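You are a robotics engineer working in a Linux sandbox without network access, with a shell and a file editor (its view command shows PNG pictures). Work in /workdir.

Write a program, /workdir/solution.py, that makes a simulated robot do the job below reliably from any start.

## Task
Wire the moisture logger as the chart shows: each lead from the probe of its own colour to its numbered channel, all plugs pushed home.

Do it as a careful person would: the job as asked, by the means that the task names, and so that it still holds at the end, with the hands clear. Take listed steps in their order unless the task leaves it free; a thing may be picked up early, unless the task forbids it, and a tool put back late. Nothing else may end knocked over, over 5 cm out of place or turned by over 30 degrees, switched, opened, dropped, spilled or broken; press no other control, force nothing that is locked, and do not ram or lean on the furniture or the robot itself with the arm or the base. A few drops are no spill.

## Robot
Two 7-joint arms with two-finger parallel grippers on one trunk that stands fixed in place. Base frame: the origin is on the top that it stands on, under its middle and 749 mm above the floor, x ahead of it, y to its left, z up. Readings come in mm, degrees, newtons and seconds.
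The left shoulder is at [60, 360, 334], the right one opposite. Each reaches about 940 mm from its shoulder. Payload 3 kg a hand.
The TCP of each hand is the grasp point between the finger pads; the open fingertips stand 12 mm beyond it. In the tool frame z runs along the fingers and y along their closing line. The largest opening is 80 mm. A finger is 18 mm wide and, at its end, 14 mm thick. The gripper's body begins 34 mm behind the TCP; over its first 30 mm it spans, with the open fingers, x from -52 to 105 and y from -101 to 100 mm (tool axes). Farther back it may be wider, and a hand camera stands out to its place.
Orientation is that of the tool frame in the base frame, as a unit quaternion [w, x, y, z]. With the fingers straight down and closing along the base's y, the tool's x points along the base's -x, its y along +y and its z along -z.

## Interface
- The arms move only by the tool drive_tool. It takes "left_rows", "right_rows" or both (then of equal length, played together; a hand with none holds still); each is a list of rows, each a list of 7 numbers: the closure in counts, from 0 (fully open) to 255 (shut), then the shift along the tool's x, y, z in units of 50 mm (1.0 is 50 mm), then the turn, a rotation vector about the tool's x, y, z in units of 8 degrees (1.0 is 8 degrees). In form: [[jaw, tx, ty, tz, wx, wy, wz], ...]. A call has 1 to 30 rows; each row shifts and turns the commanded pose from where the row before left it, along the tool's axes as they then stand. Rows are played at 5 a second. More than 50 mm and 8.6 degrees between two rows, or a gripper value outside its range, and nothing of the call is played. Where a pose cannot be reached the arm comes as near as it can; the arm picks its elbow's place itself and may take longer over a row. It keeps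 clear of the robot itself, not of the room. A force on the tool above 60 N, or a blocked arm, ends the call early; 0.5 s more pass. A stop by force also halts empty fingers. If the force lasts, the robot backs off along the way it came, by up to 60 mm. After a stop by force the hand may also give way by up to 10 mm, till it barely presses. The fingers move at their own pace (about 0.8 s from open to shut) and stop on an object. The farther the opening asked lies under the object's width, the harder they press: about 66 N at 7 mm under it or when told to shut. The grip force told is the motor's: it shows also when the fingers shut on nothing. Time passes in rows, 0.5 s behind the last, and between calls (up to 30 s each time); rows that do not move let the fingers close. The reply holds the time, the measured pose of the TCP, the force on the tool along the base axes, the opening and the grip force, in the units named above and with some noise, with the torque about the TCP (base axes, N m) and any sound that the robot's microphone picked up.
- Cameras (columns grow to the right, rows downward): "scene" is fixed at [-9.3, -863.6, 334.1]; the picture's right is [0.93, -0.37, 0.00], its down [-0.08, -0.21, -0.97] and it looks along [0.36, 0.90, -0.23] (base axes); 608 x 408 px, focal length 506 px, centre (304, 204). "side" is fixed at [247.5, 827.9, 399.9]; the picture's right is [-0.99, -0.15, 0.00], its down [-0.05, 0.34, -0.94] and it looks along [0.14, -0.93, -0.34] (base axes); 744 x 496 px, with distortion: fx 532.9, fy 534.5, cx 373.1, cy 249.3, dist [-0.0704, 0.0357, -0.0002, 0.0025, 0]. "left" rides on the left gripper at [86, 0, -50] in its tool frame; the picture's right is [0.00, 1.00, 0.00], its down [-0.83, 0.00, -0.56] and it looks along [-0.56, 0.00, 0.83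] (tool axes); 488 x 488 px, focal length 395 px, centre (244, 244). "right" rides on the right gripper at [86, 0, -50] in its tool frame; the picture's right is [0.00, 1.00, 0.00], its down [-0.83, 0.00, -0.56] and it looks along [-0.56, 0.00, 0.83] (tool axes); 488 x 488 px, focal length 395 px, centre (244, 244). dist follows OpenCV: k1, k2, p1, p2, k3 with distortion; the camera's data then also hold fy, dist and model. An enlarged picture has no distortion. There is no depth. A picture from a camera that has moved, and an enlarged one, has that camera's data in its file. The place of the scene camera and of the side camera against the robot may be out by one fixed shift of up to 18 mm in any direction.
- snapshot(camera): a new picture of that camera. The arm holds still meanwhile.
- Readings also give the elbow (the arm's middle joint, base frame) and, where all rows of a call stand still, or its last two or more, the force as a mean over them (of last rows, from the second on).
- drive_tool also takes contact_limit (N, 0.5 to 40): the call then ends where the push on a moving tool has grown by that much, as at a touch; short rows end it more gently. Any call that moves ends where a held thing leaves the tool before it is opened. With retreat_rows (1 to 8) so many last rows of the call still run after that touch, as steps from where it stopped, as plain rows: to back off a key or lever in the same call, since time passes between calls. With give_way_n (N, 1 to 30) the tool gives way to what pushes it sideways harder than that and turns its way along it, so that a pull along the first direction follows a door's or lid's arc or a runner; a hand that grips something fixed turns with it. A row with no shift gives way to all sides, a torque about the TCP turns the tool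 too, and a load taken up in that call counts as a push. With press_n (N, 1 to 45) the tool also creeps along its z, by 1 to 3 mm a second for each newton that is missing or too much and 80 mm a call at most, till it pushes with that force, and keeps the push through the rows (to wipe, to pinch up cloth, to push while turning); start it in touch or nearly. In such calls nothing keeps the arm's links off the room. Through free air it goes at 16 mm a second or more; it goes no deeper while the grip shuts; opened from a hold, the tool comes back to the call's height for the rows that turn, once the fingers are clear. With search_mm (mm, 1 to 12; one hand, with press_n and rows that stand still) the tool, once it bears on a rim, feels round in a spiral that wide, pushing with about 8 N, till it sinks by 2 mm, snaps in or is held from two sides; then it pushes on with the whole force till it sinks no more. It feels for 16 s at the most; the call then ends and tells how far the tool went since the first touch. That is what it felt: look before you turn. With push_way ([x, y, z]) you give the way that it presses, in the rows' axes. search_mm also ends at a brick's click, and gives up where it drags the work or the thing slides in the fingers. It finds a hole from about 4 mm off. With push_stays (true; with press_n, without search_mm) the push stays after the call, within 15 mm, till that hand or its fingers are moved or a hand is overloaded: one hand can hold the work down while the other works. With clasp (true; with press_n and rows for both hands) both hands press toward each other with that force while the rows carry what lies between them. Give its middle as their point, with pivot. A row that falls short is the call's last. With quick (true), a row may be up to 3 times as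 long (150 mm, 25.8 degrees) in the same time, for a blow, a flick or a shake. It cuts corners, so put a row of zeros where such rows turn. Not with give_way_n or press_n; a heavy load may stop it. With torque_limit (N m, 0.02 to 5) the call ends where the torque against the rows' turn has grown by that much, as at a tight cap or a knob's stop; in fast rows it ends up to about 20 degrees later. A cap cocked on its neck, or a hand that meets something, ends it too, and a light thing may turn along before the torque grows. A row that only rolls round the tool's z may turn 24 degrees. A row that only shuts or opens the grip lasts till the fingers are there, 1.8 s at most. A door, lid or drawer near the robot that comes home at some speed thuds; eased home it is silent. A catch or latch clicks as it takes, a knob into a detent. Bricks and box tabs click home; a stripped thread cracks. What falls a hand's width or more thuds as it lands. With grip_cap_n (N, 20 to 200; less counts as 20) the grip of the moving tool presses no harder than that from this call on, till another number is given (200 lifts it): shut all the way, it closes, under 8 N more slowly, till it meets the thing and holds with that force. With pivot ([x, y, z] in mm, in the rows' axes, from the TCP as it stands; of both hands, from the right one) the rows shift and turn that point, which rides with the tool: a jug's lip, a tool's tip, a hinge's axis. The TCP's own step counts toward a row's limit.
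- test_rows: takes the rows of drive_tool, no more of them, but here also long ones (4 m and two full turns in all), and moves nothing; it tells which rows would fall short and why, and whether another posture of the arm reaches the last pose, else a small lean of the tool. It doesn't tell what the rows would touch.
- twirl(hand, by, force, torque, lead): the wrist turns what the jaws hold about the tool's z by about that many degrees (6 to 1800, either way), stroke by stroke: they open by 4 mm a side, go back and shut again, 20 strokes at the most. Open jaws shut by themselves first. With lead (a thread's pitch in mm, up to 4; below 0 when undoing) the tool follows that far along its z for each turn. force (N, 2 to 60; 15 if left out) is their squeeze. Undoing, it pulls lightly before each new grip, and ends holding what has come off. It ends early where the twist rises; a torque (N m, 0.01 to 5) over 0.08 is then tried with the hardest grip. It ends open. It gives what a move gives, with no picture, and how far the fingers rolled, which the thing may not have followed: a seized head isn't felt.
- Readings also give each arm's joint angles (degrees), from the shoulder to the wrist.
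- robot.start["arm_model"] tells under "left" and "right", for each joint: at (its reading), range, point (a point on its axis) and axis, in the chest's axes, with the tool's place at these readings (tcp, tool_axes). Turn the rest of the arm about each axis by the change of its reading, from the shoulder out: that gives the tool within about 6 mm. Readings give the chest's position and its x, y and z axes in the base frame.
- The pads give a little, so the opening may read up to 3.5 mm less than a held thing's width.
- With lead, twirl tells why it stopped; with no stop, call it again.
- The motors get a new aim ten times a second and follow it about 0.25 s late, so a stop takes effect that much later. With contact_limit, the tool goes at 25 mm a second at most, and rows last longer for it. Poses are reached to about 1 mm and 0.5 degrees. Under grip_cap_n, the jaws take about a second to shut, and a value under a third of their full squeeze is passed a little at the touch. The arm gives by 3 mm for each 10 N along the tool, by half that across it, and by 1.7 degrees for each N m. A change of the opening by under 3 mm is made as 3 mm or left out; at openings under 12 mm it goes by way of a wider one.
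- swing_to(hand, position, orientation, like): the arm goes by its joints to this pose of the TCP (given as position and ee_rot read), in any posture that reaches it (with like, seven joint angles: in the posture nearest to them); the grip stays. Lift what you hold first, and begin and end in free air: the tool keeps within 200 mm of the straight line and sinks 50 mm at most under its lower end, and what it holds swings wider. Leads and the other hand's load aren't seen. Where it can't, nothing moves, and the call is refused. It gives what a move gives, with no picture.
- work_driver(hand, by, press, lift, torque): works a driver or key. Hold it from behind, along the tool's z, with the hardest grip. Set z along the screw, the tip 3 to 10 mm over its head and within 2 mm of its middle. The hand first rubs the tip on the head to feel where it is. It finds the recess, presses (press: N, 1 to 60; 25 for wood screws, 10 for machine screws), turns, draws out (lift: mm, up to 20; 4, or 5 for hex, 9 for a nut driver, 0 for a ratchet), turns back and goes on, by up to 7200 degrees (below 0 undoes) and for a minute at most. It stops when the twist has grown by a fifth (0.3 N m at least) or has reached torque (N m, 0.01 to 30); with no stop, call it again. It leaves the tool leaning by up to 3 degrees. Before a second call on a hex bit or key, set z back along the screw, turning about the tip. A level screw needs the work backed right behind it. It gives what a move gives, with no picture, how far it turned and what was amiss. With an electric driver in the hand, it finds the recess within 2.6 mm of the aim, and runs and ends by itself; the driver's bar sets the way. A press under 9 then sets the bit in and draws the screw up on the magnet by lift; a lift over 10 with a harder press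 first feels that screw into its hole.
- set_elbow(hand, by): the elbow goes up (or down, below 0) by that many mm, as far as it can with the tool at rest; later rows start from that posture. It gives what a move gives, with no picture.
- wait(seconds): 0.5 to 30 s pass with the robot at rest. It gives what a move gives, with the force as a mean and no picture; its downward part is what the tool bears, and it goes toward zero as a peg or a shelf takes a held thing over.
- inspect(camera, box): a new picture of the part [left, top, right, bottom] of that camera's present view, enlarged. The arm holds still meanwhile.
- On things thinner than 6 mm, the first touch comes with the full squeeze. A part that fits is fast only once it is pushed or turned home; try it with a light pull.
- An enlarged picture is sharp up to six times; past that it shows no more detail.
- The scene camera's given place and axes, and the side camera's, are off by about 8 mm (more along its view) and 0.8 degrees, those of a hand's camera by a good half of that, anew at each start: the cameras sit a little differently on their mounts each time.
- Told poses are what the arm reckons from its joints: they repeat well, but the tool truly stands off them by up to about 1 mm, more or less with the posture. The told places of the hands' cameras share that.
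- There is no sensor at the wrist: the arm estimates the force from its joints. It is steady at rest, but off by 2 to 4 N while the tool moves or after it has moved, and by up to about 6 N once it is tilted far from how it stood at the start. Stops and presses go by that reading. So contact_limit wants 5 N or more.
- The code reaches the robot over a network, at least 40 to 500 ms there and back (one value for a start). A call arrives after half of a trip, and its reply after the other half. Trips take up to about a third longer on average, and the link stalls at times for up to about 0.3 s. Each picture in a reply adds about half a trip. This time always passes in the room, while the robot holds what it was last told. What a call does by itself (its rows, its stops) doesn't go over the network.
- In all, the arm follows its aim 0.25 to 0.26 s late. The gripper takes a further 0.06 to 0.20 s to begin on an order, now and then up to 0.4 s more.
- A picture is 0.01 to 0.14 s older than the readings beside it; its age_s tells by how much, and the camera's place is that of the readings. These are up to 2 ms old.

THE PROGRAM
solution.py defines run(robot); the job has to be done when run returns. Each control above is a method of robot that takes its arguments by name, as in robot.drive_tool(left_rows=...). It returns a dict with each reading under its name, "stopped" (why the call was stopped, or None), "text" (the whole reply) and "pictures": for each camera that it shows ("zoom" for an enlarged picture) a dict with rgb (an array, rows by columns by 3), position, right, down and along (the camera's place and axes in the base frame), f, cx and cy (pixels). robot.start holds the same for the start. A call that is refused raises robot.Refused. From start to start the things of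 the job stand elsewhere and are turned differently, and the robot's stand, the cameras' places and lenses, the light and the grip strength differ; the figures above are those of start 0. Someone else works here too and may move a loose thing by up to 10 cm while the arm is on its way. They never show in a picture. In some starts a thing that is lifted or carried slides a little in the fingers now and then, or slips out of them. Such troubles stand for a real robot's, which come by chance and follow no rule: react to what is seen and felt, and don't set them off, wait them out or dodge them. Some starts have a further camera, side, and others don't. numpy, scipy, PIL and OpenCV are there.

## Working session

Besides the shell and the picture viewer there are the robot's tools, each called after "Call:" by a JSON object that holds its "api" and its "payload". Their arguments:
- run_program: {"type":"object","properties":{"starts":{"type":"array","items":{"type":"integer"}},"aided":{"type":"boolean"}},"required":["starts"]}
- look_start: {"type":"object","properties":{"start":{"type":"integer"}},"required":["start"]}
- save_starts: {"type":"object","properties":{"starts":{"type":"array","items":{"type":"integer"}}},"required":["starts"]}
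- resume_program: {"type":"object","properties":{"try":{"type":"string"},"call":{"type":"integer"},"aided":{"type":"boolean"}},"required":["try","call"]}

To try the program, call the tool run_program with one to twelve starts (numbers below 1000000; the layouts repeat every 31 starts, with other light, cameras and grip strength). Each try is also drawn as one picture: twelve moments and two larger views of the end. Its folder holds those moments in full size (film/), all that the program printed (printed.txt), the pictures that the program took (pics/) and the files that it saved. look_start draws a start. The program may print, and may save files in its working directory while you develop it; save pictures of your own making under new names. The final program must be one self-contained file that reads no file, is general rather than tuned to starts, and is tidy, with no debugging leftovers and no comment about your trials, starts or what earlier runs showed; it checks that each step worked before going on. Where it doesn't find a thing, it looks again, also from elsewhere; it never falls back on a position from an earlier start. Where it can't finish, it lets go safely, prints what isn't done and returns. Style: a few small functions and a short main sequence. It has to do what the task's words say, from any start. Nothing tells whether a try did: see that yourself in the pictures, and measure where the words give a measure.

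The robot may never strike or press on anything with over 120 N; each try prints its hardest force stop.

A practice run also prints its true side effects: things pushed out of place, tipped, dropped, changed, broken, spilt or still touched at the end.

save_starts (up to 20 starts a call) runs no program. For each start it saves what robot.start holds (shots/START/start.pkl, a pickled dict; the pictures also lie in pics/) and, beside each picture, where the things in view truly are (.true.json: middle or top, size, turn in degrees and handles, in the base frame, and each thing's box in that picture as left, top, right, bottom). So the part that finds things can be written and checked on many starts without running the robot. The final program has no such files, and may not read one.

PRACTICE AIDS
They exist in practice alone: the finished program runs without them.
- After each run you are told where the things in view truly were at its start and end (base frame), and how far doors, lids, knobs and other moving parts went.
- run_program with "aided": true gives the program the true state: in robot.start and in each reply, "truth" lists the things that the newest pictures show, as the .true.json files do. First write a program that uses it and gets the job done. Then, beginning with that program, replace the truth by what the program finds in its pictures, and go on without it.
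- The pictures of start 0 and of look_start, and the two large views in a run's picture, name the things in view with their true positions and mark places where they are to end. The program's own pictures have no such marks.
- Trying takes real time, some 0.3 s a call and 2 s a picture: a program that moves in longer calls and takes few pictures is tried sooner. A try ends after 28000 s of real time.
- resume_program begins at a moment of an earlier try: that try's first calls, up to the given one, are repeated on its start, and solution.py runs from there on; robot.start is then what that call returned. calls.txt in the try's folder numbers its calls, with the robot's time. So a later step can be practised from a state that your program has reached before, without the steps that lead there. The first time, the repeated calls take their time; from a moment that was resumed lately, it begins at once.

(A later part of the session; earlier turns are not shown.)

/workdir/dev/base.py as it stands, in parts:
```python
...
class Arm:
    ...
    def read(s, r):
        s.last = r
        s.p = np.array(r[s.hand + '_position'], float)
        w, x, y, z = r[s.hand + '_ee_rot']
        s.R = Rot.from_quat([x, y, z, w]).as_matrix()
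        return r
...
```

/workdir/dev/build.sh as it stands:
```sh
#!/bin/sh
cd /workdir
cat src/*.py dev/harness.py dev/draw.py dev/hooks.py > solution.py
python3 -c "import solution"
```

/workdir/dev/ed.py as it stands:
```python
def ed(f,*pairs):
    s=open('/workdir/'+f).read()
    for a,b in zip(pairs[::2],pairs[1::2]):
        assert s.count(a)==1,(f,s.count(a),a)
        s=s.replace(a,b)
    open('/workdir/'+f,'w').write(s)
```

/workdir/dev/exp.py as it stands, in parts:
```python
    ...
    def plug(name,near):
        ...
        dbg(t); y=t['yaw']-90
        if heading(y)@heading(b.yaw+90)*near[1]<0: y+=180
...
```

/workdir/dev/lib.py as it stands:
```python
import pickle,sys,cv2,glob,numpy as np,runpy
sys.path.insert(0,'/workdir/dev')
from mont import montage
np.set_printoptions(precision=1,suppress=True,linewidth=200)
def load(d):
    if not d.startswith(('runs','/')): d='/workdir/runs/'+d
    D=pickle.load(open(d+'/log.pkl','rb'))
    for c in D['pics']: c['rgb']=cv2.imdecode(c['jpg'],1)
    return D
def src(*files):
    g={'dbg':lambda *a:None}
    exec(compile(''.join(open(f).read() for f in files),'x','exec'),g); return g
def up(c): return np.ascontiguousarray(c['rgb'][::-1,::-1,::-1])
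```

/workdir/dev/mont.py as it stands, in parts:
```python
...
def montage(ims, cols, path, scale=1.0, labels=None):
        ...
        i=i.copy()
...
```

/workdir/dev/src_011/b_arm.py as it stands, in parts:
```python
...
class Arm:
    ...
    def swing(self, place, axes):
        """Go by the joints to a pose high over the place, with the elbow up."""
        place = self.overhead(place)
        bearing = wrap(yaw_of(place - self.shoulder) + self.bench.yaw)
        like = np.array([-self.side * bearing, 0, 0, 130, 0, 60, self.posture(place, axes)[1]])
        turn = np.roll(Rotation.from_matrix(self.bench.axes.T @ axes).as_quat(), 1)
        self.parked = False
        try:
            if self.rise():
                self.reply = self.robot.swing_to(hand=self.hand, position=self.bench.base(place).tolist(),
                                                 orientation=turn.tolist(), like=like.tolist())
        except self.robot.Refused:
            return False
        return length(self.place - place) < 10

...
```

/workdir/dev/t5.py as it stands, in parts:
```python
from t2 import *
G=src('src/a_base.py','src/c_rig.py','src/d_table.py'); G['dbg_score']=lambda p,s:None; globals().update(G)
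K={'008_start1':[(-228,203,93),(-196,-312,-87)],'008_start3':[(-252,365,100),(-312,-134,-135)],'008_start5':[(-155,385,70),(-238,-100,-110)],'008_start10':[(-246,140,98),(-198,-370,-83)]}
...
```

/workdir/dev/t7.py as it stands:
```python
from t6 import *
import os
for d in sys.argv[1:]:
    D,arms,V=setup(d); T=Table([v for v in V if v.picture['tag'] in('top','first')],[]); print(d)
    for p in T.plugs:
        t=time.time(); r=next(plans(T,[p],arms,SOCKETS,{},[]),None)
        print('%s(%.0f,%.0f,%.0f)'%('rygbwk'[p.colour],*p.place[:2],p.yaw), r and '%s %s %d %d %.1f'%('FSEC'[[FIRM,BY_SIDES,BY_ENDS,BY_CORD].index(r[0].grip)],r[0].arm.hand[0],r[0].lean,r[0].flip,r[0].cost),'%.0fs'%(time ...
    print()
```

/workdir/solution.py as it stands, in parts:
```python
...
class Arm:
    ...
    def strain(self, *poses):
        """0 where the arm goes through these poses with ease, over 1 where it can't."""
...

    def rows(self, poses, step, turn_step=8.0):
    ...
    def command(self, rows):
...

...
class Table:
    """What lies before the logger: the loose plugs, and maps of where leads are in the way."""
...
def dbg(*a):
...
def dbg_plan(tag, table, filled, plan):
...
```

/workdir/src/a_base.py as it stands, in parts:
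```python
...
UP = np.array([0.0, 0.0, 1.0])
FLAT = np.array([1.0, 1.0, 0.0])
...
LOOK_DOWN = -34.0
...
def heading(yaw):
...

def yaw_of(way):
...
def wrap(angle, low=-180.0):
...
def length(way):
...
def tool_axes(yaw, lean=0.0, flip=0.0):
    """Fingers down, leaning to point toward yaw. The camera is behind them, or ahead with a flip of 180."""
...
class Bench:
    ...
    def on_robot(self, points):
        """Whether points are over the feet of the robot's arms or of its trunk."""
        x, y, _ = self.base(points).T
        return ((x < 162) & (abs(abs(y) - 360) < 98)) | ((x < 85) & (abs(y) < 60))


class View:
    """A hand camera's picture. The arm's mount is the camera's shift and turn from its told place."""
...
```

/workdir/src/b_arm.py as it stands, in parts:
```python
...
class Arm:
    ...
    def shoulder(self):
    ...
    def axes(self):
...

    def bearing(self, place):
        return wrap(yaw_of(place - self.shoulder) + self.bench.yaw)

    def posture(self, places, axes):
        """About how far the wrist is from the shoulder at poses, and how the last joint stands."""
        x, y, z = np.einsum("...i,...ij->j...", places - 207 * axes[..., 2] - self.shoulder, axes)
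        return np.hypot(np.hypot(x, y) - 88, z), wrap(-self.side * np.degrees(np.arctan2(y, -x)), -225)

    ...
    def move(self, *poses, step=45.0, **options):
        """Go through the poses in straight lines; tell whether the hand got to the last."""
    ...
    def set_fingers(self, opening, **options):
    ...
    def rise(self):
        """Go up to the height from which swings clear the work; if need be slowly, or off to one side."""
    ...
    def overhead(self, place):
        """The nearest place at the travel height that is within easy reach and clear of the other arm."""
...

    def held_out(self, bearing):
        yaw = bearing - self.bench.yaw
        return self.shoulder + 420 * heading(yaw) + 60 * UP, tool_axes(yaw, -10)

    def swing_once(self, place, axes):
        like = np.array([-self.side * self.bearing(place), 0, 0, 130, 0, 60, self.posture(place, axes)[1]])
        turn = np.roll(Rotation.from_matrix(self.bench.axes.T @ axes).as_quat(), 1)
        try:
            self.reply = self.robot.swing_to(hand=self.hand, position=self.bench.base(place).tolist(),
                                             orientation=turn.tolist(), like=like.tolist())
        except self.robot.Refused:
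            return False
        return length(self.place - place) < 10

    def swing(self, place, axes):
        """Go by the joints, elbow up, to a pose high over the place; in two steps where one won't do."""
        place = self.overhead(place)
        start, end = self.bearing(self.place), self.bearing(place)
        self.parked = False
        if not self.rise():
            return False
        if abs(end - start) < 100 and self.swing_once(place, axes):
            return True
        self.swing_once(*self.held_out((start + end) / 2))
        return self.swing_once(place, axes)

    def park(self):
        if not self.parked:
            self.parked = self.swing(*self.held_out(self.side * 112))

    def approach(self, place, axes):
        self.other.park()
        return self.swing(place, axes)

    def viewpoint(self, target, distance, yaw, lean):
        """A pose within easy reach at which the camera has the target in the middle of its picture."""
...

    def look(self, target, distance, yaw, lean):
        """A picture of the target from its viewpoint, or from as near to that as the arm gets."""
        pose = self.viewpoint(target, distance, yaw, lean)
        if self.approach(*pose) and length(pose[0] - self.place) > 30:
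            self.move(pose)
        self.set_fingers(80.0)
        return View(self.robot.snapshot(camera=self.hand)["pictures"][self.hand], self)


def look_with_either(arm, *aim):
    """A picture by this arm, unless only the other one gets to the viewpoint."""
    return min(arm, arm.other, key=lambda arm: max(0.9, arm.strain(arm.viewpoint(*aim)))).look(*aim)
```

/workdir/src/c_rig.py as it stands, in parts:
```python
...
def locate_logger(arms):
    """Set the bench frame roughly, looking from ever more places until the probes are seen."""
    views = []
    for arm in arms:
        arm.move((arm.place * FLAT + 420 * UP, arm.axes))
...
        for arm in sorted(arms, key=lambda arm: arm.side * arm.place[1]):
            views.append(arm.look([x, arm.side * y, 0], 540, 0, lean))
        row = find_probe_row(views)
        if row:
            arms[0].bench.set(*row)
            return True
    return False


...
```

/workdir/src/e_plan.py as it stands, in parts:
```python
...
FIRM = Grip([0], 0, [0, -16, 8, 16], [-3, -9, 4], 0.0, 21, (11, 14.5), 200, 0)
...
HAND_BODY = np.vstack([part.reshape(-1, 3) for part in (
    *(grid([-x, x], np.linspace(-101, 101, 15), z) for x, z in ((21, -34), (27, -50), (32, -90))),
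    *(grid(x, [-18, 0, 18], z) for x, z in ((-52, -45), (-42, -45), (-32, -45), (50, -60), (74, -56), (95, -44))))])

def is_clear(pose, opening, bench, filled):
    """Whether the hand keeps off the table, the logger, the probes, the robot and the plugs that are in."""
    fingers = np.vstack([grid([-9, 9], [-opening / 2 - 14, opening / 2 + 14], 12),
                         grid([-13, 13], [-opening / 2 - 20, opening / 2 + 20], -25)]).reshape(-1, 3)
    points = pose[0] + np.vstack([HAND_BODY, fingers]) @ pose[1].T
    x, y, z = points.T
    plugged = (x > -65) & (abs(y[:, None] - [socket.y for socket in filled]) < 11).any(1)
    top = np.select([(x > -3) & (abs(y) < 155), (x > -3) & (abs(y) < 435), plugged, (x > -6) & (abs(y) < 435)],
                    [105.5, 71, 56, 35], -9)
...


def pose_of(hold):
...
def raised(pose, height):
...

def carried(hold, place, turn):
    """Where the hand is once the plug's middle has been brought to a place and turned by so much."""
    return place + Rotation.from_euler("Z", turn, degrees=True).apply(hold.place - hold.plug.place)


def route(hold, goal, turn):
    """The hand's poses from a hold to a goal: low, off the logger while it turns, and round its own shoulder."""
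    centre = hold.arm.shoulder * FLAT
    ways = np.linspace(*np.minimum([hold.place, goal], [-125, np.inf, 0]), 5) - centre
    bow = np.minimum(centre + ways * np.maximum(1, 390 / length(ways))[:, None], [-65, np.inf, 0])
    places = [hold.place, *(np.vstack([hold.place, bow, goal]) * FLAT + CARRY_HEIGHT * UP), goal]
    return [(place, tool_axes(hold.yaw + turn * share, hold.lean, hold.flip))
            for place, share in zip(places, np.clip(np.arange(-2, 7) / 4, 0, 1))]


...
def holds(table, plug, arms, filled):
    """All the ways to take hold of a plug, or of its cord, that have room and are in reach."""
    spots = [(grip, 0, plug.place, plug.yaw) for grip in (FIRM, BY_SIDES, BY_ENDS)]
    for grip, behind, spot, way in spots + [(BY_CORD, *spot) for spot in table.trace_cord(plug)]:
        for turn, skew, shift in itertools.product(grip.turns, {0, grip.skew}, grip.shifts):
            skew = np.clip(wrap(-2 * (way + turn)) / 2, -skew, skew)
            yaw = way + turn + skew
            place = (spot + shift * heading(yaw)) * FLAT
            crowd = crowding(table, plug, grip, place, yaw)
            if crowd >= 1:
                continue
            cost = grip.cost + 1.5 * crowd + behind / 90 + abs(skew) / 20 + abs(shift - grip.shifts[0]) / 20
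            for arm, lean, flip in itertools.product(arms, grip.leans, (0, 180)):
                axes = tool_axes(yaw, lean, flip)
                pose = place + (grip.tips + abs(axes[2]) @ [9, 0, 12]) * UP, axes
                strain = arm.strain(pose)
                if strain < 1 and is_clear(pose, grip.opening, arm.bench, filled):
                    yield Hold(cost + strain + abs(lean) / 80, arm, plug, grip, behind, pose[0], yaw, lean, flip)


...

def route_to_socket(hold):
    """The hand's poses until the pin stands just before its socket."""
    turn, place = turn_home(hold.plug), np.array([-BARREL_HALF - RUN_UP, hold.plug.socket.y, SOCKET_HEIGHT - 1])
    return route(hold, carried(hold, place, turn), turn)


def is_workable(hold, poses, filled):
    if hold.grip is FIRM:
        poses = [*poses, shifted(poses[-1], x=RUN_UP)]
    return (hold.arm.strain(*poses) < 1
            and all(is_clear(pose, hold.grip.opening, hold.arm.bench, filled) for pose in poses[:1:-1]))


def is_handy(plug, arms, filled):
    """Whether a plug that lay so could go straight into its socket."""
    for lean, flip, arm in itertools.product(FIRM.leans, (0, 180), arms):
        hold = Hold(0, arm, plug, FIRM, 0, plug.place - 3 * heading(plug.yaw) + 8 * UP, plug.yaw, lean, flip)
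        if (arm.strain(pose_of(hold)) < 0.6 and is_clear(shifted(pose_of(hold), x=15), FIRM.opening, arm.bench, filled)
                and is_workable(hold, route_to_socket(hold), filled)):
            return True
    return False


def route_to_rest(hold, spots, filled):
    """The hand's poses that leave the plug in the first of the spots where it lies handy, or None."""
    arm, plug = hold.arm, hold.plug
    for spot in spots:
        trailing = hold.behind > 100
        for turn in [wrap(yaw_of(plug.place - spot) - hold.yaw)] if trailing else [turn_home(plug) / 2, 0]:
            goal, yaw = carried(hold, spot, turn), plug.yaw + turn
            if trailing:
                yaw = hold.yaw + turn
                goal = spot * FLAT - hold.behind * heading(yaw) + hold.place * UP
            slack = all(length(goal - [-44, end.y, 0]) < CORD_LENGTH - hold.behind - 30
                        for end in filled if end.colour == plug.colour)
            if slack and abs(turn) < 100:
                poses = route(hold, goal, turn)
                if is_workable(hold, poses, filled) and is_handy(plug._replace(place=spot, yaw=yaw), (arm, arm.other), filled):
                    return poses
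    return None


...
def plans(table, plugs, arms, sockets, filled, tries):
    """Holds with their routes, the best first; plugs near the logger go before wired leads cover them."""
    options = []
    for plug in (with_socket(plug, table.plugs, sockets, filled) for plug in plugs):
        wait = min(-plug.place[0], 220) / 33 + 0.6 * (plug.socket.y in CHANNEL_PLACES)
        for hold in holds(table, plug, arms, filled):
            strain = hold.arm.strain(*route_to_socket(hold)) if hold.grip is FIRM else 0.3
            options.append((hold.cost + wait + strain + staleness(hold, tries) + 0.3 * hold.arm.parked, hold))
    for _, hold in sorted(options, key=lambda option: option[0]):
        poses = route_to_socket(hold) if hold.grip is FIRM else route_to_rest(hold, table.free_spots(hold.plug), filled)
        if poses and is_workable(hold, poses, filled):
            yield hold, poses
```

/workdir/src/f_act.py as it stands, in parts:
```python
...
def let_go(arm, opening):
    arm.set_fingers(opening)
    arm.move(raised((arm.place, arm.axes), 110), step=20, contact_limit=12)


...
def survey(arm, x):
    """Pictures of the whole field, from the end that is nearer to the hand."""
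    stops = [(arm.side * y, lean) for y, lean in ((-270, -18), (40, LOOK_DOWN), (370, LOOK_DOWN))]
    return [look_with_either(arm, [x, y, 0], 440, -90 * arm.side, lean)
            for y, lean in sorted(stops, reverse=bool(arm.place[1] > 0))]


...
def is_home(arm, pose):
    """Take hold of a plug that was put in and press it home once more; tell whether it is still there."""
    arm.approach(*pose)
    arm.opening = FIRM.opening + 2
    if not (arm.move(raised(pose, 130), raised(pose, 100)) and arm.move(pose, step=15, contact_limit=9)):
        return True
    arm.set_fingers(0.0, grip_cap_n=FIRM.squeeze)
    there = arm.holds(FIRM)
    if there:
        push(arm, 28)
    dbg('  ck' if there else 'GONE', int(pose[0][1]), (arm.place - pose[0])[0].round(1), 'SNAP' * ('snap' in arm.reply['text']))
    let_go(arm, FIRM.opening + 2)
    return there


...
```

View /workdir/runs/012_start10/film.png

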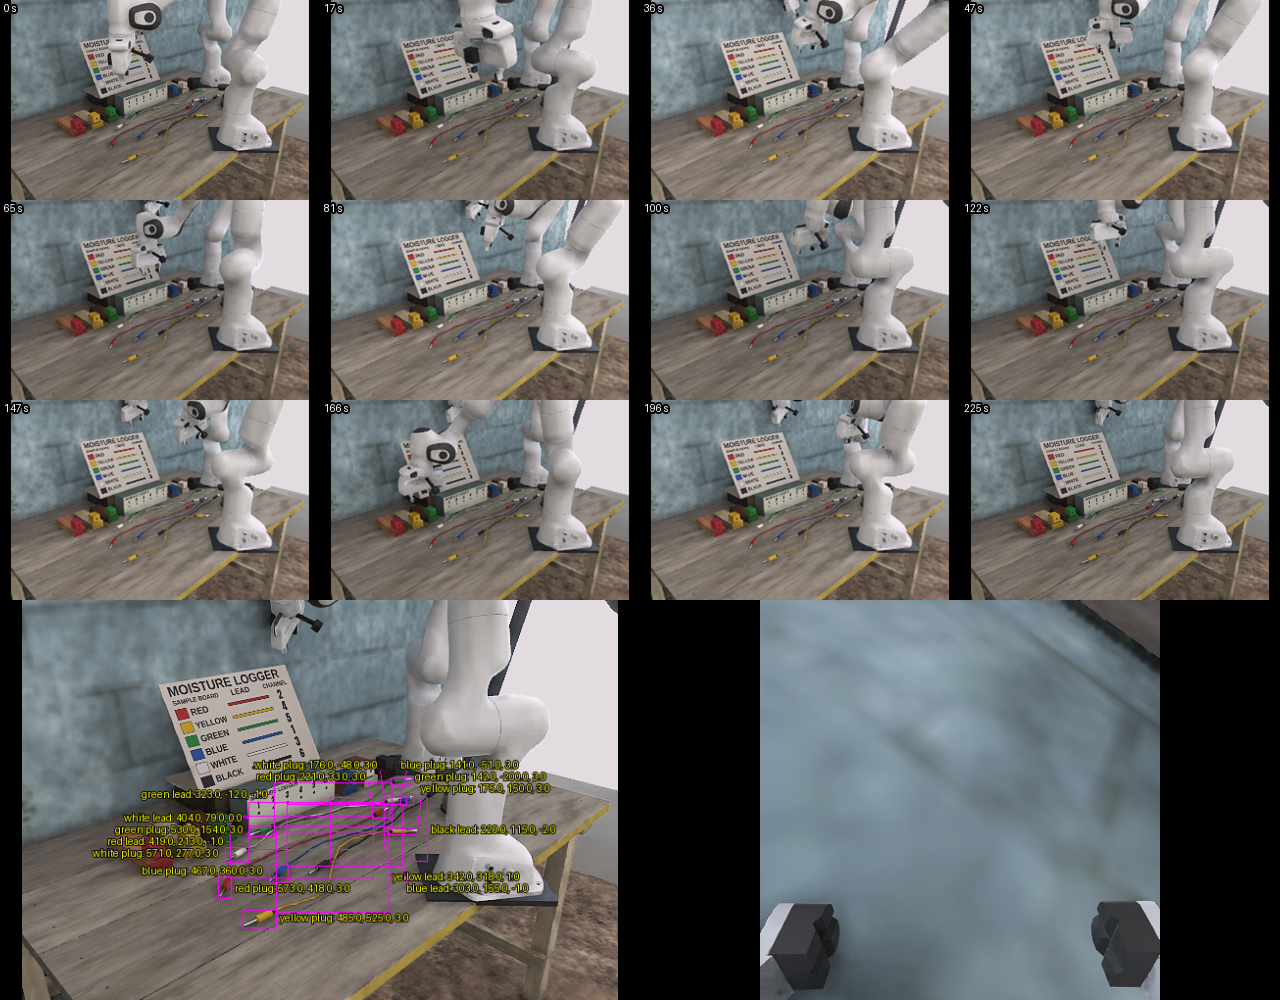

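```bash
cd /workdir && cat runs/012_start1/out.txt runs/012_start10/out.txt | sed -n '19,24p;29p;33,50p' | sed -E 's/^\[[^]]*\] //; s/left hand would fall short: //; s/the arm would meet //; s/no clear posture reaches the last pose from here//; s/it does with the tool turned by//; s/degrees about the base axes//; s/ \(1 is at the shoulder\)//'; python3 - <<'EOF'
import pickle,numpy as np
P=np.array([[pickle.load(open(f'shots/{s}/start.pkl','rb'))[h+'_position'] for h in('left','right')] for s in range(31)])
print(P.min(0),P.max(0),P[1],P[10])
EOF
```

```text
180 -400 0 -15 0.7 row 4, 5 (row 4: the robot's body; short by 35.0 mm and 0.0 degrees; ;  [-29.0, 1.0, 5.0] )
180 -400 16 0 0.84 row 4, 5 (row 4: the robot's body; short by 23.0 mm and 0.0 degrees; ;  [-20.0, 21.0, -8.0] )
180 -400 16 -15 0.62 row 5 (row 5: the robot's body; short by 29.0 mm and 0.0 degrees; ;  [-11.0, 10.0, -4.0] )
180 -400 30 0 0.72 row 2, 5 (row 2: the robot's body; short by 28.0 mm and 0.0 degrees; ;  [-28.0, -1.0, -11.0] )
180 -400 30 -15 0.54 row 5 (row 5: the robot's body; short by 18.0 mm and 0.0 degrees; ;  [-10.0, 8.0, -7.0] )
180 -400 40 0 0.64 row 1, 2, 3, 4, 5 (row 1: the robot's body; short by 32.0 mm and 3.0 degrees; ;  [-13.0, -1.0, -7.0] )
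Not done: the red lead is not in its probe.
Not done: the yellow lead is not in its channel.
Not done: the green lead is not in its channel.
Not done: the blue lead is not in its channel.
Not done: the white lead is not in its channel.
Not done: the black lead is not in its channel.
real 91 s, cpu 2 s
left 5 [-1.1 -0.6  6.  -0.2  0.2  0.1] [453.2  51.3  -3.4] -43.8
right 10 [-0.4 -0.9  0.8 -0.2  0.1  0.4] [452.9  51.6  -3.9] -43.8
chart 0.2243945766195048 0.45992605402797493
b-220 w-310 k-400 r400 y310 g220 r72 y-24 g-72 b120 w24 k-120 [-496.9  -49.6] [   1.6 -569.1]
plan 0 11 None
0 -310 0 0 0.16 every row is in reach
0 -310 16 0 0.39 every row is in reach
0 -400 0 0 0.87 row 3, 4, 5 (row 3: the robot's body; short by 25.0 mm and 0.0 degrees; )
0 -400 0 -15 0.62 row 3, 4, 5 (row 3: the robot's body; short by 5.0 mm and 0.0 degrees; ;  [-22.0, 21.0, 0.0] )
0 -400 16 0 0.8 row 3, 4, 5 (row 3: the robot's body; short by 10.0 mm and 0.0 degrees; ;  [-21.0, 20.0, -8.0] )
0 -400 16 -15 0.58 row 5 (row 5: the robot's body; short by 34.0 mm and 0.0 degrees; ;  [-11.0, 9.0, -4.0] )
0 -400 30 0 0.72 row 5 (row 5: the robot's body; short by 39.0 mm and 0.0 degrees; ;  [-19.0, 18.0, -15.0] )
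[[ 424.9   78.9  285.3]
 [ 417.9 -431.   281.2]] [[649.9 520.  384.7]
 [668.5   5.9 379.3]] [[424.9 520.  359.8]
 [571.9   5.9 298. ]] [[500.5 448.3 309.2]
 [484.9 -10.2 378.4]]
```

```bash
cd /workdir && python3 - <<'EOF'
import cv2,glob,numpy as np
cv2.imwrite('v/a.png',np.vstack([cv2.imread(glob.glob(f'runs/012_start{s}/map*')[0]) for s in (1,10)]))
EOF
```

```text
(no output)
```

View /workdir/v/a.png

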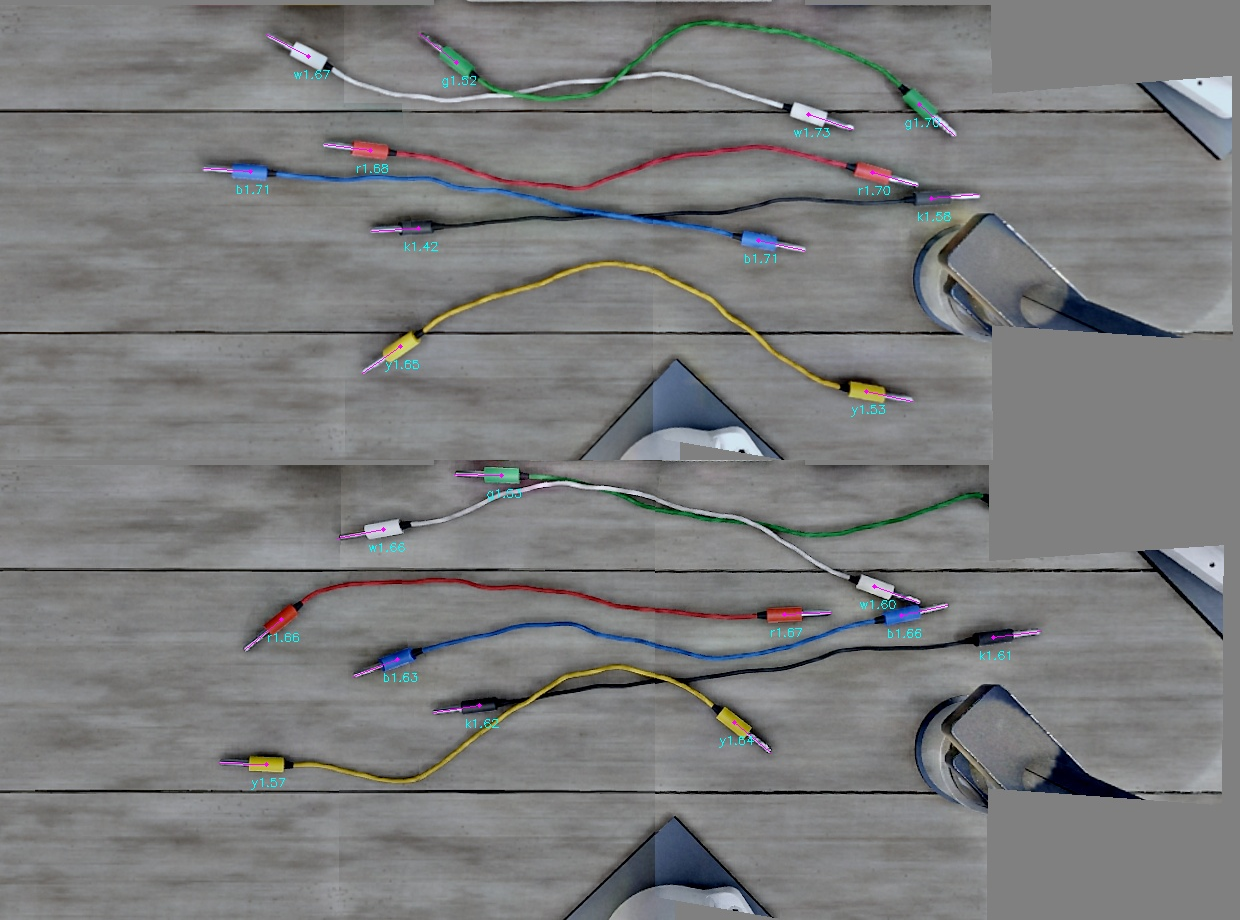

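```bash
cd /workdir
python3 - <<'EOF'
import sys; sys.path.insert(0,'dev')
from ed import ed
ed('src/a_base.py','((x < 85) & (abs(y) < 60))','((x < 85) & (abs(y) < 60 + np.maximum(-x, 0)))')
s=open('src/b_arm.py').read()
a=s.index('    def held_out'); b=s.index('    def swing_once'); s=s[:a]+s[b:]
a=s.index('    def bearing'); b=s.index('    def posture'); s=s[:a]+s[b:]
a=s.index('    def swing(self'); b=s.index('    def approach')
s=s[:a]+'''    def swing(self, place, axes):
        """Go by the joints, elbow up, to a pose high over the place; in two steps where one won't do."""
        self.parked = False
        if not self.rise():
            return False
        place = self.overhead(place)
        if self.swing_once(place, axes):
            return True
        halfway = self.overhead((self.place + place + self.shoulder) / 3 + 40 * UP)
        return self.swing_once(halfway, tool_axes(yaw_of(halfway - self.shoulder))) and self.swing_once(place, axes)

    def park(self):
        """Hold the hand up high, over the other arm's way and well off the wall behind the logger."""
        if not self.parked:
            yaw = -self.side * np.degrees(np.arccos(np.clip((-60 - self.shoulder[0]) / 330, -1, 1)))
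            self.swing(self.shoulder + 330 * heading(yaw) + 390 * UP, tool_axes(yaw))
            self.parked = True

'''+s[b:]
a=s.index('    def look(self'); b=s.index('def look_with')
s=s[:a]+'''    def look_from(self, place, axes):
        """A picture from this pose, or from as near to it as the arm gets."""
        if self.swing(place, axes) and length(place - self.place) > 30:
            self.move((place, axes))
        self.set_fingers(80.0)
        return View(self.robot.snapshot(camera=self.hand)["pictures"][self.hand], self)

    def look(self, *aim):
        self.other.park()
        return self.look_from(*self.viewpoint(*aim))


'''+s[b:]
s=s.replace('''        like = np.array([-self.side * self.bearing(place), 0''','''        bearing = wrap(yaw_of(place - self.shoulder) + self.bench.yaw)
        like = np.array([-self.side * bearing, 0''')
open('src/b_arm.py','w').write(s)
ed('src/c_rig.py','for x, y, lean in ((410, 250, -25), (260, 220, -34), (520, 300, -34), (410, 550, -25)):','for yaw, lean in ((10, -18), (0, -34), (45, -10), (-20, 0)):',
'arm.look([x, arm.side * y, 0], 540, 0, lean)','arm.look_from(np.array([340.0, arm.side * 200, 450]), tool_axes(arm.side * yaw, lean))',
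'looking from ever more places','looking in ever more directions')
ed('src/e_plan.py',
'def is_clear(pose, opening, bench, filled):','def is_clear(pose, opening, arm, filled):',
'''    return (z > top).all() and z[:len(HAND_BODY)].min() > 16 and not bench.on_robot(points[z < 35]).any()''',
'''    on_robot = arm.bench.on_robot(points) & (z < 35) | (length((points - arm.other.shoulder) * FLAT) < 95)
    return (z > top).all() and z[:len(HAND_BODY)].min() > 13 and not on_robot.any()''',
'def route(hold, goal, turn):','def route(hold, goal, turn, roll=0.0):',
'''    return [(place, tool_axes(hold.yaw + turn * share, hold.lean, hold.flip))
''','''    return [(place, turning(turn * share, roll * share) @ pose_of(hold)[1])
''',
'''def carried(hold, place, turn):
    """Where the hand is once the plug's middle has been brought to a place and turned by so much."""
    return place + Rotation.from_euler("Z", turn, degrees=True).apply(hold.place - hold.plug.place)
''','''def turning(turn, roll=0.0):
    return Rotation.from_euler("zx", [turn, roll], degrees=True).as_matrix()
''',
'''    return route(hold, carried(hold, place, turn), turn)
''','''    roll = roll_at(hold.plug.socket, (hold.arm, hold.arm.other))
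    return route(hold, place + turning(turn, roll) @ (hold.place - hold.plug.place), turn, roll)
''',
'''def route_to_socket''','''def roll_at(socket, arms):
    """How far the hand rolls about the plug, to keep off an arm's foot that stands beside the socket."""
    return sum(37 * arm.side for arm in arms if length(arm.shoulder * FLAT - [0, socket.y, 0]) < 215)


def route_to_socket''',
'goal, yaw = carried(hold, spot, turn), plug.yaw + turn','goal, yaw = spot + turning(turn) @ (hold.place - plug.place), plug.yaw + turn',
'is_clear(pose, grip.opening, arm.bench, filled)','is_clear(pose, grip.opening, arm, filled)',
'hold.grip.opening, hold.arm.bench, filled)','hold.grip.opening, hold.arm, filled)',
'FIRM.opening, arm.bench, filled)','FIRM.opening, arm, filled)',
'''        for hold in holds(table''','''        wait += sum(30 for socket in sockets
                    if socket not in filled and roll_at(socket, arms) and 0 < abs(socket.y - plug.socket.y) < 100)
        for hold in holds(table''',
'''    """Holds with their routes, the best first; plugs near the logger go before wired leads cover them."""''',
'''    """Holds with their routes, the best first.

    Plugs near the logger go before wired leads cover them, and a cramped socket goes before its neighbour.
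    """''')
ed('src/f_act.py','((-270, -18), (40, LOOK_DOWN), (370, LOOK_DOWN))','((-340, -10), (-25, LOOK_DOWN), (335, LOOK_DOWN))',
'''    arm.move(raised((arm.place, arm.axes), 110), step=20, contact_limit=12)''',
'''    along_fingers = UP - arm.axes[:, 1] * arm.axes[2, 1]
    arm.move((arm.place + (110 - arm.place[2]) * along_fingers, arm.axes), step=20, contact_limit=12)''',
'''    arm.approach(*pose)
    arm.opening = FIRM''','''    if not is_clear(pose, FIRM.opening, arm, filled):
        return True
    arm.approach(*pose)
    arm.opening = FIRM''')
EOF
grep -n "is_home" -A3 src/f_act.py | head -20
```

```text
101:def is_home(arm, pose):
102-    """Take hold of a plug that was put in and press it home once more; tell whether it is still there."""
103-    if not is_clear(pose, FIRM.opening, arm, filled):
104-        return True
--
127:                      if is_home(*seat)}
128-        if len(filled) == len(sockets) or idle == 6:
129-            break
130-    return filled
```

```bash
cd /workdir && python3 - <<'EOF'
import sys; sys.path.insert(0,'dev')
from ed import ed
ed('src/f_act.py','''    if not is_clear(pose, FIRM.opening, arm, filled):
        return True
''','','if is_home(*seat)}','if roll_at(socket, arms) or is_home(*seat)}')
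EOF
cat > dev/exp2.py <<'EOF'

def wire(arms, sockets):
    for arm in arms:
        T = Table(survey(arm, -215), []); dbg_plan('plan', T, [], None)
    arm = arms[0]
    arm.look_from(np.array([-200., 0, 500]), tool_axes(0, 170))
    for flip in (0, 180):
        arm.approach(np.array([-150., -300, 0]), tool_axes(0, 16, flip)); arm.set_fingers(14)
        for y, lean, roll in [(-400, 16, -37), (-400, 8, -37), (-400, 16, -33)]:
            A = Rotation.from_euler('X', roll, degrees=True).as_matrix() @ tool_axes(0, lean, flip)
            ps = [(np.array(p, float), A) for p in ([-125, y + 60, 92], [-125, y, 92], [-65, y + 2, 92], [-65, y + 2, 53], [-26, y + 4, 53], [-23, y + 4, 53], [-20, y + 4, 53], [-16, y + 4, 53])]
            t = arm.robot.test_rows(**arm.command(arm.rows(ps, 400, 90)))['text']
            dbg(flip, y, lean, roll, round(arm.strain(*ps), 2), [int(is_clear(p, 21, arm, [])) for p in ps[4:]], t.replace('\n', ' ')[:130])
    return {}
def dbg_end(*a): pass
EOF
sh dev/build.sh && cat dev/exp2.py >> solution.py;  python3 dev/t7.py 008_start10
```

```text
008_start10
r(-160,338,130) F l -16 0 0.2 0s; r(-155,-164,-89) F r 8 180 0.1 0s; y(-264,-114,-128) F r 16 180 0.4 0s; y(-305,354,90) E l 0 180 2.3 0s; g(-47,-386,-110) E l 18 0 3.1 0s; g(-16,118,88) E r 34 180 3.2 0s; b(-200,223,110) F l 16 0 1.1 0s; b(-157,-279,-79) E l 0 0 2.4 0s; w(-128,-253,-110) F l 0 0 0.5 0s; w(-70,236,100) E l 0 180 2.3 0s; k(-179,-371,-83) F l 8 0 0.4 0s; k(-246,140,99) E l 34 180 2.7 0s; 
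```

Call:
{"api": "run_program", "payload": {"starts": [1,2], "aided": true}}

```text
start 1: the program ran to its end; ended at 142 s after 114 calls; force stops 0; side effects: none; picture: runs/013_start1/film.png
truly, at the start (base frame, mm): red lead middle [333.0, 158.0, -2.0]; red plug middle [534.0, 326.0, 3.0], turned -54.0 degrees; red plug middle [136.0, -14.0, 3.0], turned 117.0 degrees; yellow lead middle [223.0, 251.0, -2.0]; yellow plug middle [369.0, 448.0, 3.0], turned 167.0 degrees; green lead middle [354.0, 32.0, 0.0]; green plug middle [531.0, 196.0, 3.0], turned -91.0 degrees; green plug middle [147.0, -92.0, 3.0], turned -89.0 degrees; blue lead middle [394.0, 261.0, -1.0]; blue plug middle [606.0, 424.0, 3.0], turned -51.0 degrees; blue plug middle [171.0, 112.0, 3.0], turned 122.0 degrees; white lead middle [433.0, 145.0, -2.0]; white plug middle [644.0, 297.0, 3.0], turned -74.0 degrees; white plug middle [222.0, -13.0, 3.0], turned 115.0 degrees; black lead middle [261.0, 155.0, -2.0]; black plug middle [445.0, 351.0, 3.0], turned -43.0 degrees
truly, at the end (base frame, mm): red lead middle [333.0, 158.0, -2.0]; red plug middle [534.0, 326.0, 3.0], turned -54.0 degrees; red plug middle [136.0, -14.0, 3.0], turned 117.0 degrees; yellow lead middle [223.0, 251.0, -2.0]; yellow plug middle [369.0, 448.0, 3.0], turned 167.0 degrees; yellow plug middle [-10.0, 148.0, 3.0], turned -56.0 degrees; green lead middle [354.0, 32.0, 0.0]; green plug middle [531.0, 196.0, 3.0], turned -91.0 degrees; green plug middle [147.0, -92.0, 3.0], turned -89.0 degrees; blue lead middle [394.0, 261.0, -1.0]; blue plug middle [606.0, 424.0, 3.0], turned -51.0 degrees; blue plug middle [171.0, 112.0, 3.0], turned 122.0 degrees; white lead middle [433.0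, 145.0, -2.0]; white plug middle [644.0, 297.0, 3.0], turned -74.0 degrees; white plug middle [222.0, -13.0, 3.0], turned 115.0 degrees; black lead middle [261.0, 155.0, -2.0]

start 2: the program ran to its end; ended at 144 s after 112 calls; force stops 0; side effects: none; picture: runs/013_start2/film.png
truly, at the start (base frame, mm): red lead middle [357.0, -48.0, -2.0]; red plug middle [341.0, 214.0, 3.0], turned -171.0 degrees; red plug middle [322.0, -308.0, 3.0], turned -3.0 degrees; yellow lead middle [178.0, -40.0, -2.0]; yellow plug middle [171.0, 183.0, 3.0], turned 142.0 degrees; yellow plug middle [179.0, -264.0, 3.0], turned -49.0 degrees; green lead middle [460.0, -44.0, -2.0]; green plug middle [449.0, 221.0, 3.0], turned 177.0 degrees; green plug middle [425.0, -305.0, 3.0], turned -22.0 degrees; blue lead middle [310.0, -72.0, -2.0]; blue plug middle [307.0, 185.0, 3.0], turned -163.0 degrees; blue plug middle [260.0, -329.0, 3.0], turned -4.0 degrees; white lead middle [426.0, -87.0, -1.0]; white plug middle [404.0, 157.0, 3.0], turned 29.0 degrees; white plug middle [389.0, -346.0, 3.0], turned -176.0 degrees; black lead middle [242.0, -194.0, -2.0]
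truly, at the end (base frame, mm): red lead middle [357.0, -48.0, -2.0]; red plug middle [341.0, 214.0, 3.0], turned -171.0 degrees; red plug middle [322.0, -308.0, 3.0], turned -3.0 degrees; yellow lead middle [178.0, -40.0, -2.0]; yellow plug middle [171.0, 183.0, 3.0], turned 142.0 degrees; yellow plug middle [179.0, -264.0, 3.0], turned -49.0 degrees; green lead middle [460.0, -44.0, -2.0]; green plug middle [449.0, 221.0, 3.0], turned 177.0 degrees; green plug middle [425.0, -305.0, 3.0], turned -22.0 degrees; blue lead middle [310.0, -72.0, -2.0]; blue plug middle [307.0, 185.0, 3.0], turned -163.0 degrees; blue plug middle [260.0, -329.0, 3.0], turned -4.0 degrees; white lead middle [426.0, -87.0, -1.0]; white plug middle [404.0, 157.0, 3.0], turned 29.0 degrees; white plug middle [389.0, -346.0, 3.0], turned -176.0 degrees; black lead middle [242.0, -194.0, -2.0]
```

```bash
cd /workdir && cat runs/013_start1/out.txt | grep -v "Not done" | cut -c1-200; head -4 runs/013_start2/out.txt; grep -h "REFUSED\|stopped\|out of reach" runs/013_start*/trace.txt | cut -c1-250; grep -h "park/swing/swing_once" runs/013_start*/trace.txt | cut -c1-250 | sed -n '1,2p;7,8p'; python3 - <<'EOF'
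import sys; sys.path.insert(0,'dev')
from lib import *
ims=[cv2.imread(f) for s in (1,2) for f in sorted(glob.glob(f'runs/013_start{s}/map*'))]
ims.append(np.hstack([cv2.resize(up(load(f'013_start{s}')['pics'][-1]),(620,460)) for s in (1,2)]))
ims.append(np.hstack([cv2.resize(cv2.imread(sorted(glob.glob(f'runs/013_start{s}/film/*'))[8]),(620,460)) for s in (1,2)]))
montage(ims,2,'v/a.png',.62,list(range(6)))
EOF
```

```text
[33 39s p6] left 5 [ 4.1 -1.7 -1.3 -0.5  0.  -0.2] [446.1  39.6  -5.2] -46.4
[62 73s p12] right 10 [ 6.1 -3.3  3.2  0.4 -0.1 -0.3] [446.6  38.8  -4.7] -46.6
[76 93s p15] chart 0.10346446031193057 0.4551196054287242
[76 93s p15] b-219 w-309 k-399 r400 y309 g220 r72 y-24 g-72 b120 w24 k-120 [-499.1  -60.1] [  23.9 -555. ]
[86 104s p18] plan 0 12 None
[98 123s p21] plan 0 12 None
[106 132s p22] 0 -400 16 -37 0.32 [1, 1, 1, 0] every row is in reach
[107 132s p22] 0 -400 8 -37 0.34 [1, 0, 0, 0] every row is in reach
[108 132s p22] 0 -400 16 -33 0.37 [1, 1, 1, 0] every row is in reach
[111 138s p22] 180 -400 16 -37 0.32 [1, 1, 1, 0] left hand would fall short: row 2, 3, 4, 5, 6, 7, 8 (row 2: joint 1, 2 at its end (1 is at the shoulder); short by 18.0 mm and 0.0
[112 138s p22] 180 -400 8 -37 0.34 [1, 0, 0, 0] left hand would fall short: row 2, 3, 4, 5, 6, 7, 8 (row 2: joint 1, 2 at its end (1 is at the shoulder); short by 20.0 mm and 0.0
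[113 138s p22] 180 -400 16 -33 0.37 [1, 1, 1, 0] left hand would fall short: row 2, 3, 4, 5, 6, 7, 8 (row 2: joint 1, 2 at its end (1 is at the shoulder); short by 23.0 mm and 0.0
real 82 s, cpu 3 s
[33 39s p6] left 5 [-0.1 -2.1 -3.5  0.   0.   0.1] [489.4 -92.2  -4.6] -2.3
[62 77s p12] right 10 [ 3.6 -3.5  8.9 -0.3 -0.6 -0.1] [489.8 -92.9  -4.5] -2.3
[76 96s p15] chart 0.10011698444748518 0.4674629242515086
[76 96s p15] b-220 w-310 k-400 r400 y310 g220 r72 y-24 g-72 b120 w24 k-120 [-447.7  434.9] [-418.3 -284.5]
99 swing_to wire/look_from/swing/swing_once REFUSED it found no way there; nothing moved
100 swing_to wire/look_from/swing/swing_once REFUSED it found no way there; nothing moved
97 swing_to wire/look_from/swing/swing_once REFUSED it found no way there; nothing moved
98 swing_to wire/look_from/swing/swing_once REFUSED it found no way there; nothing moved
9 10.8 swing_to right find_sockets/look/park/swing/swing_once posit=[245.8,-87.1,723.9] ft_fo=[0.9,-0.6,0.4] grip_=80.1 joint=[54.9,-21.6,0.5,79.7,0.2,122.1,-0.2]
38 45.8 swing_to left find_sockets/look/park/swing/swing_once posit=[286.7,120.6,723.9] ft_fo=[-0.1,-1.0,0.8] grip_=80.1 joint=[43.4,-21.9,1.9,80.1,0.8,121.7,-0.8]
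103 127.6 swing_to right wire/approach/park/swing/swing_once posit=[233.5,-80.0,724.4] ft_fo=[1.2,0.0,1.2] grip_=80.1 joint=[57.9,-21.8,0.2,79.8,0.1,122.0,0.2]
114 142.0 swing_to left park/swing/swing_once posit=[286.2,120.9,724.0] ft_fo=[-1.0,0.7,0.5] grip_=14.3 joint=[43.7,-22.0,1.8,80.1,0.8,121.7,-0.7]
```

View /workdir/v/a.png

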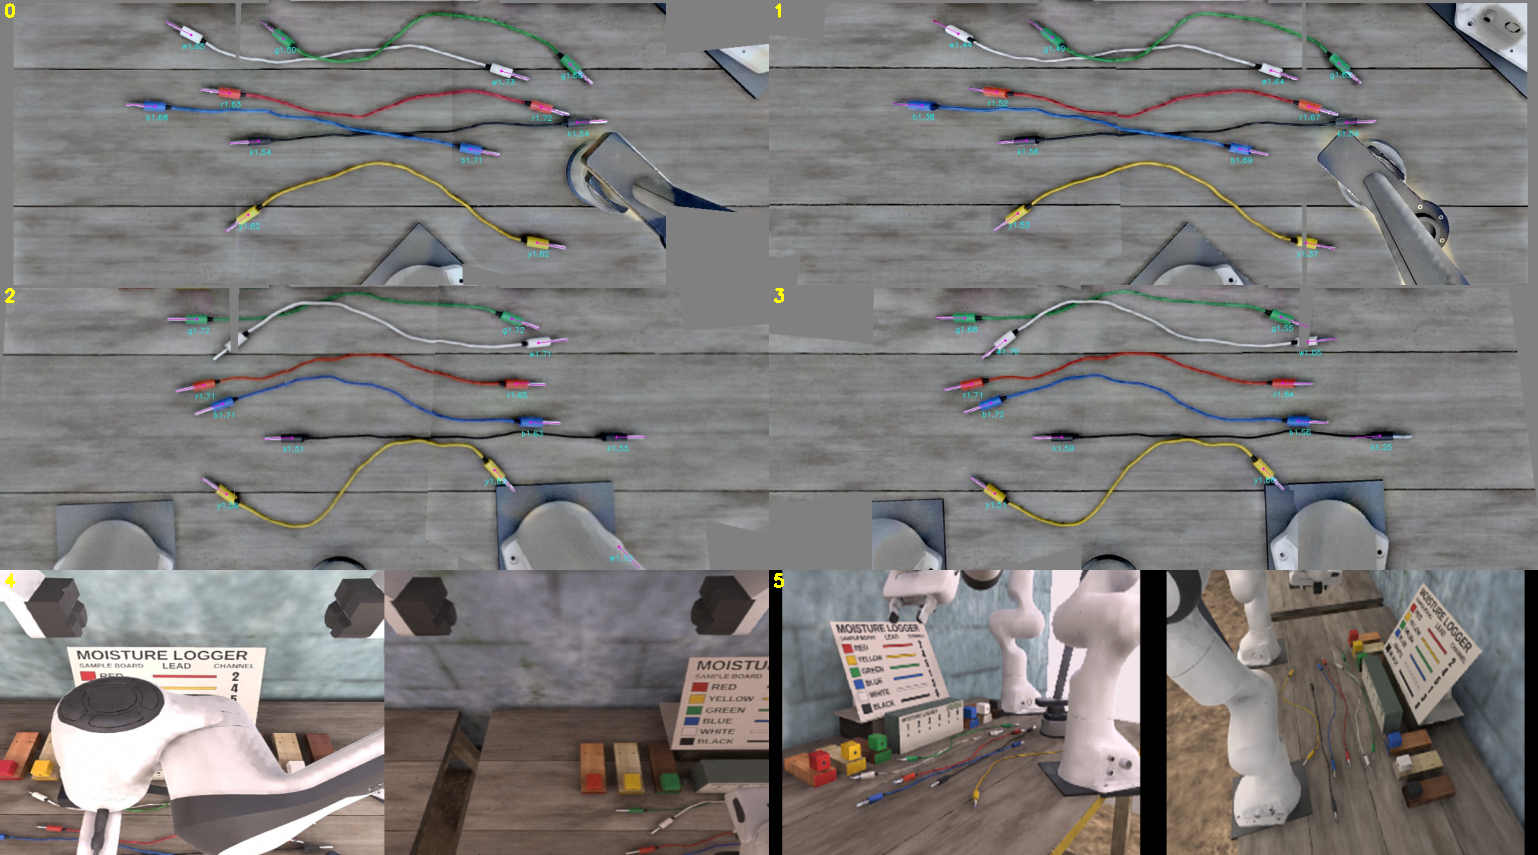

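```bash
cd /workdir && python3 - <<'EOF'
import sys; sys.path.insert(0,'dev')
from ed import ed
ed('src/a_base.py','(abs(abs(y) - 360) < 98)','(abs(y) > 262)','are over the feet','are over or behind the feet')
ed('src/f_act.py','(-25, LOOK_DOWN), (335, LOOK_DOWN)','(-30, LOOK_DOWN), (300, LOOK_DOWN)')
EOF
sh dev/build.sh; cp solution.py dev/sol_014.py
```

```text
(no output)
```

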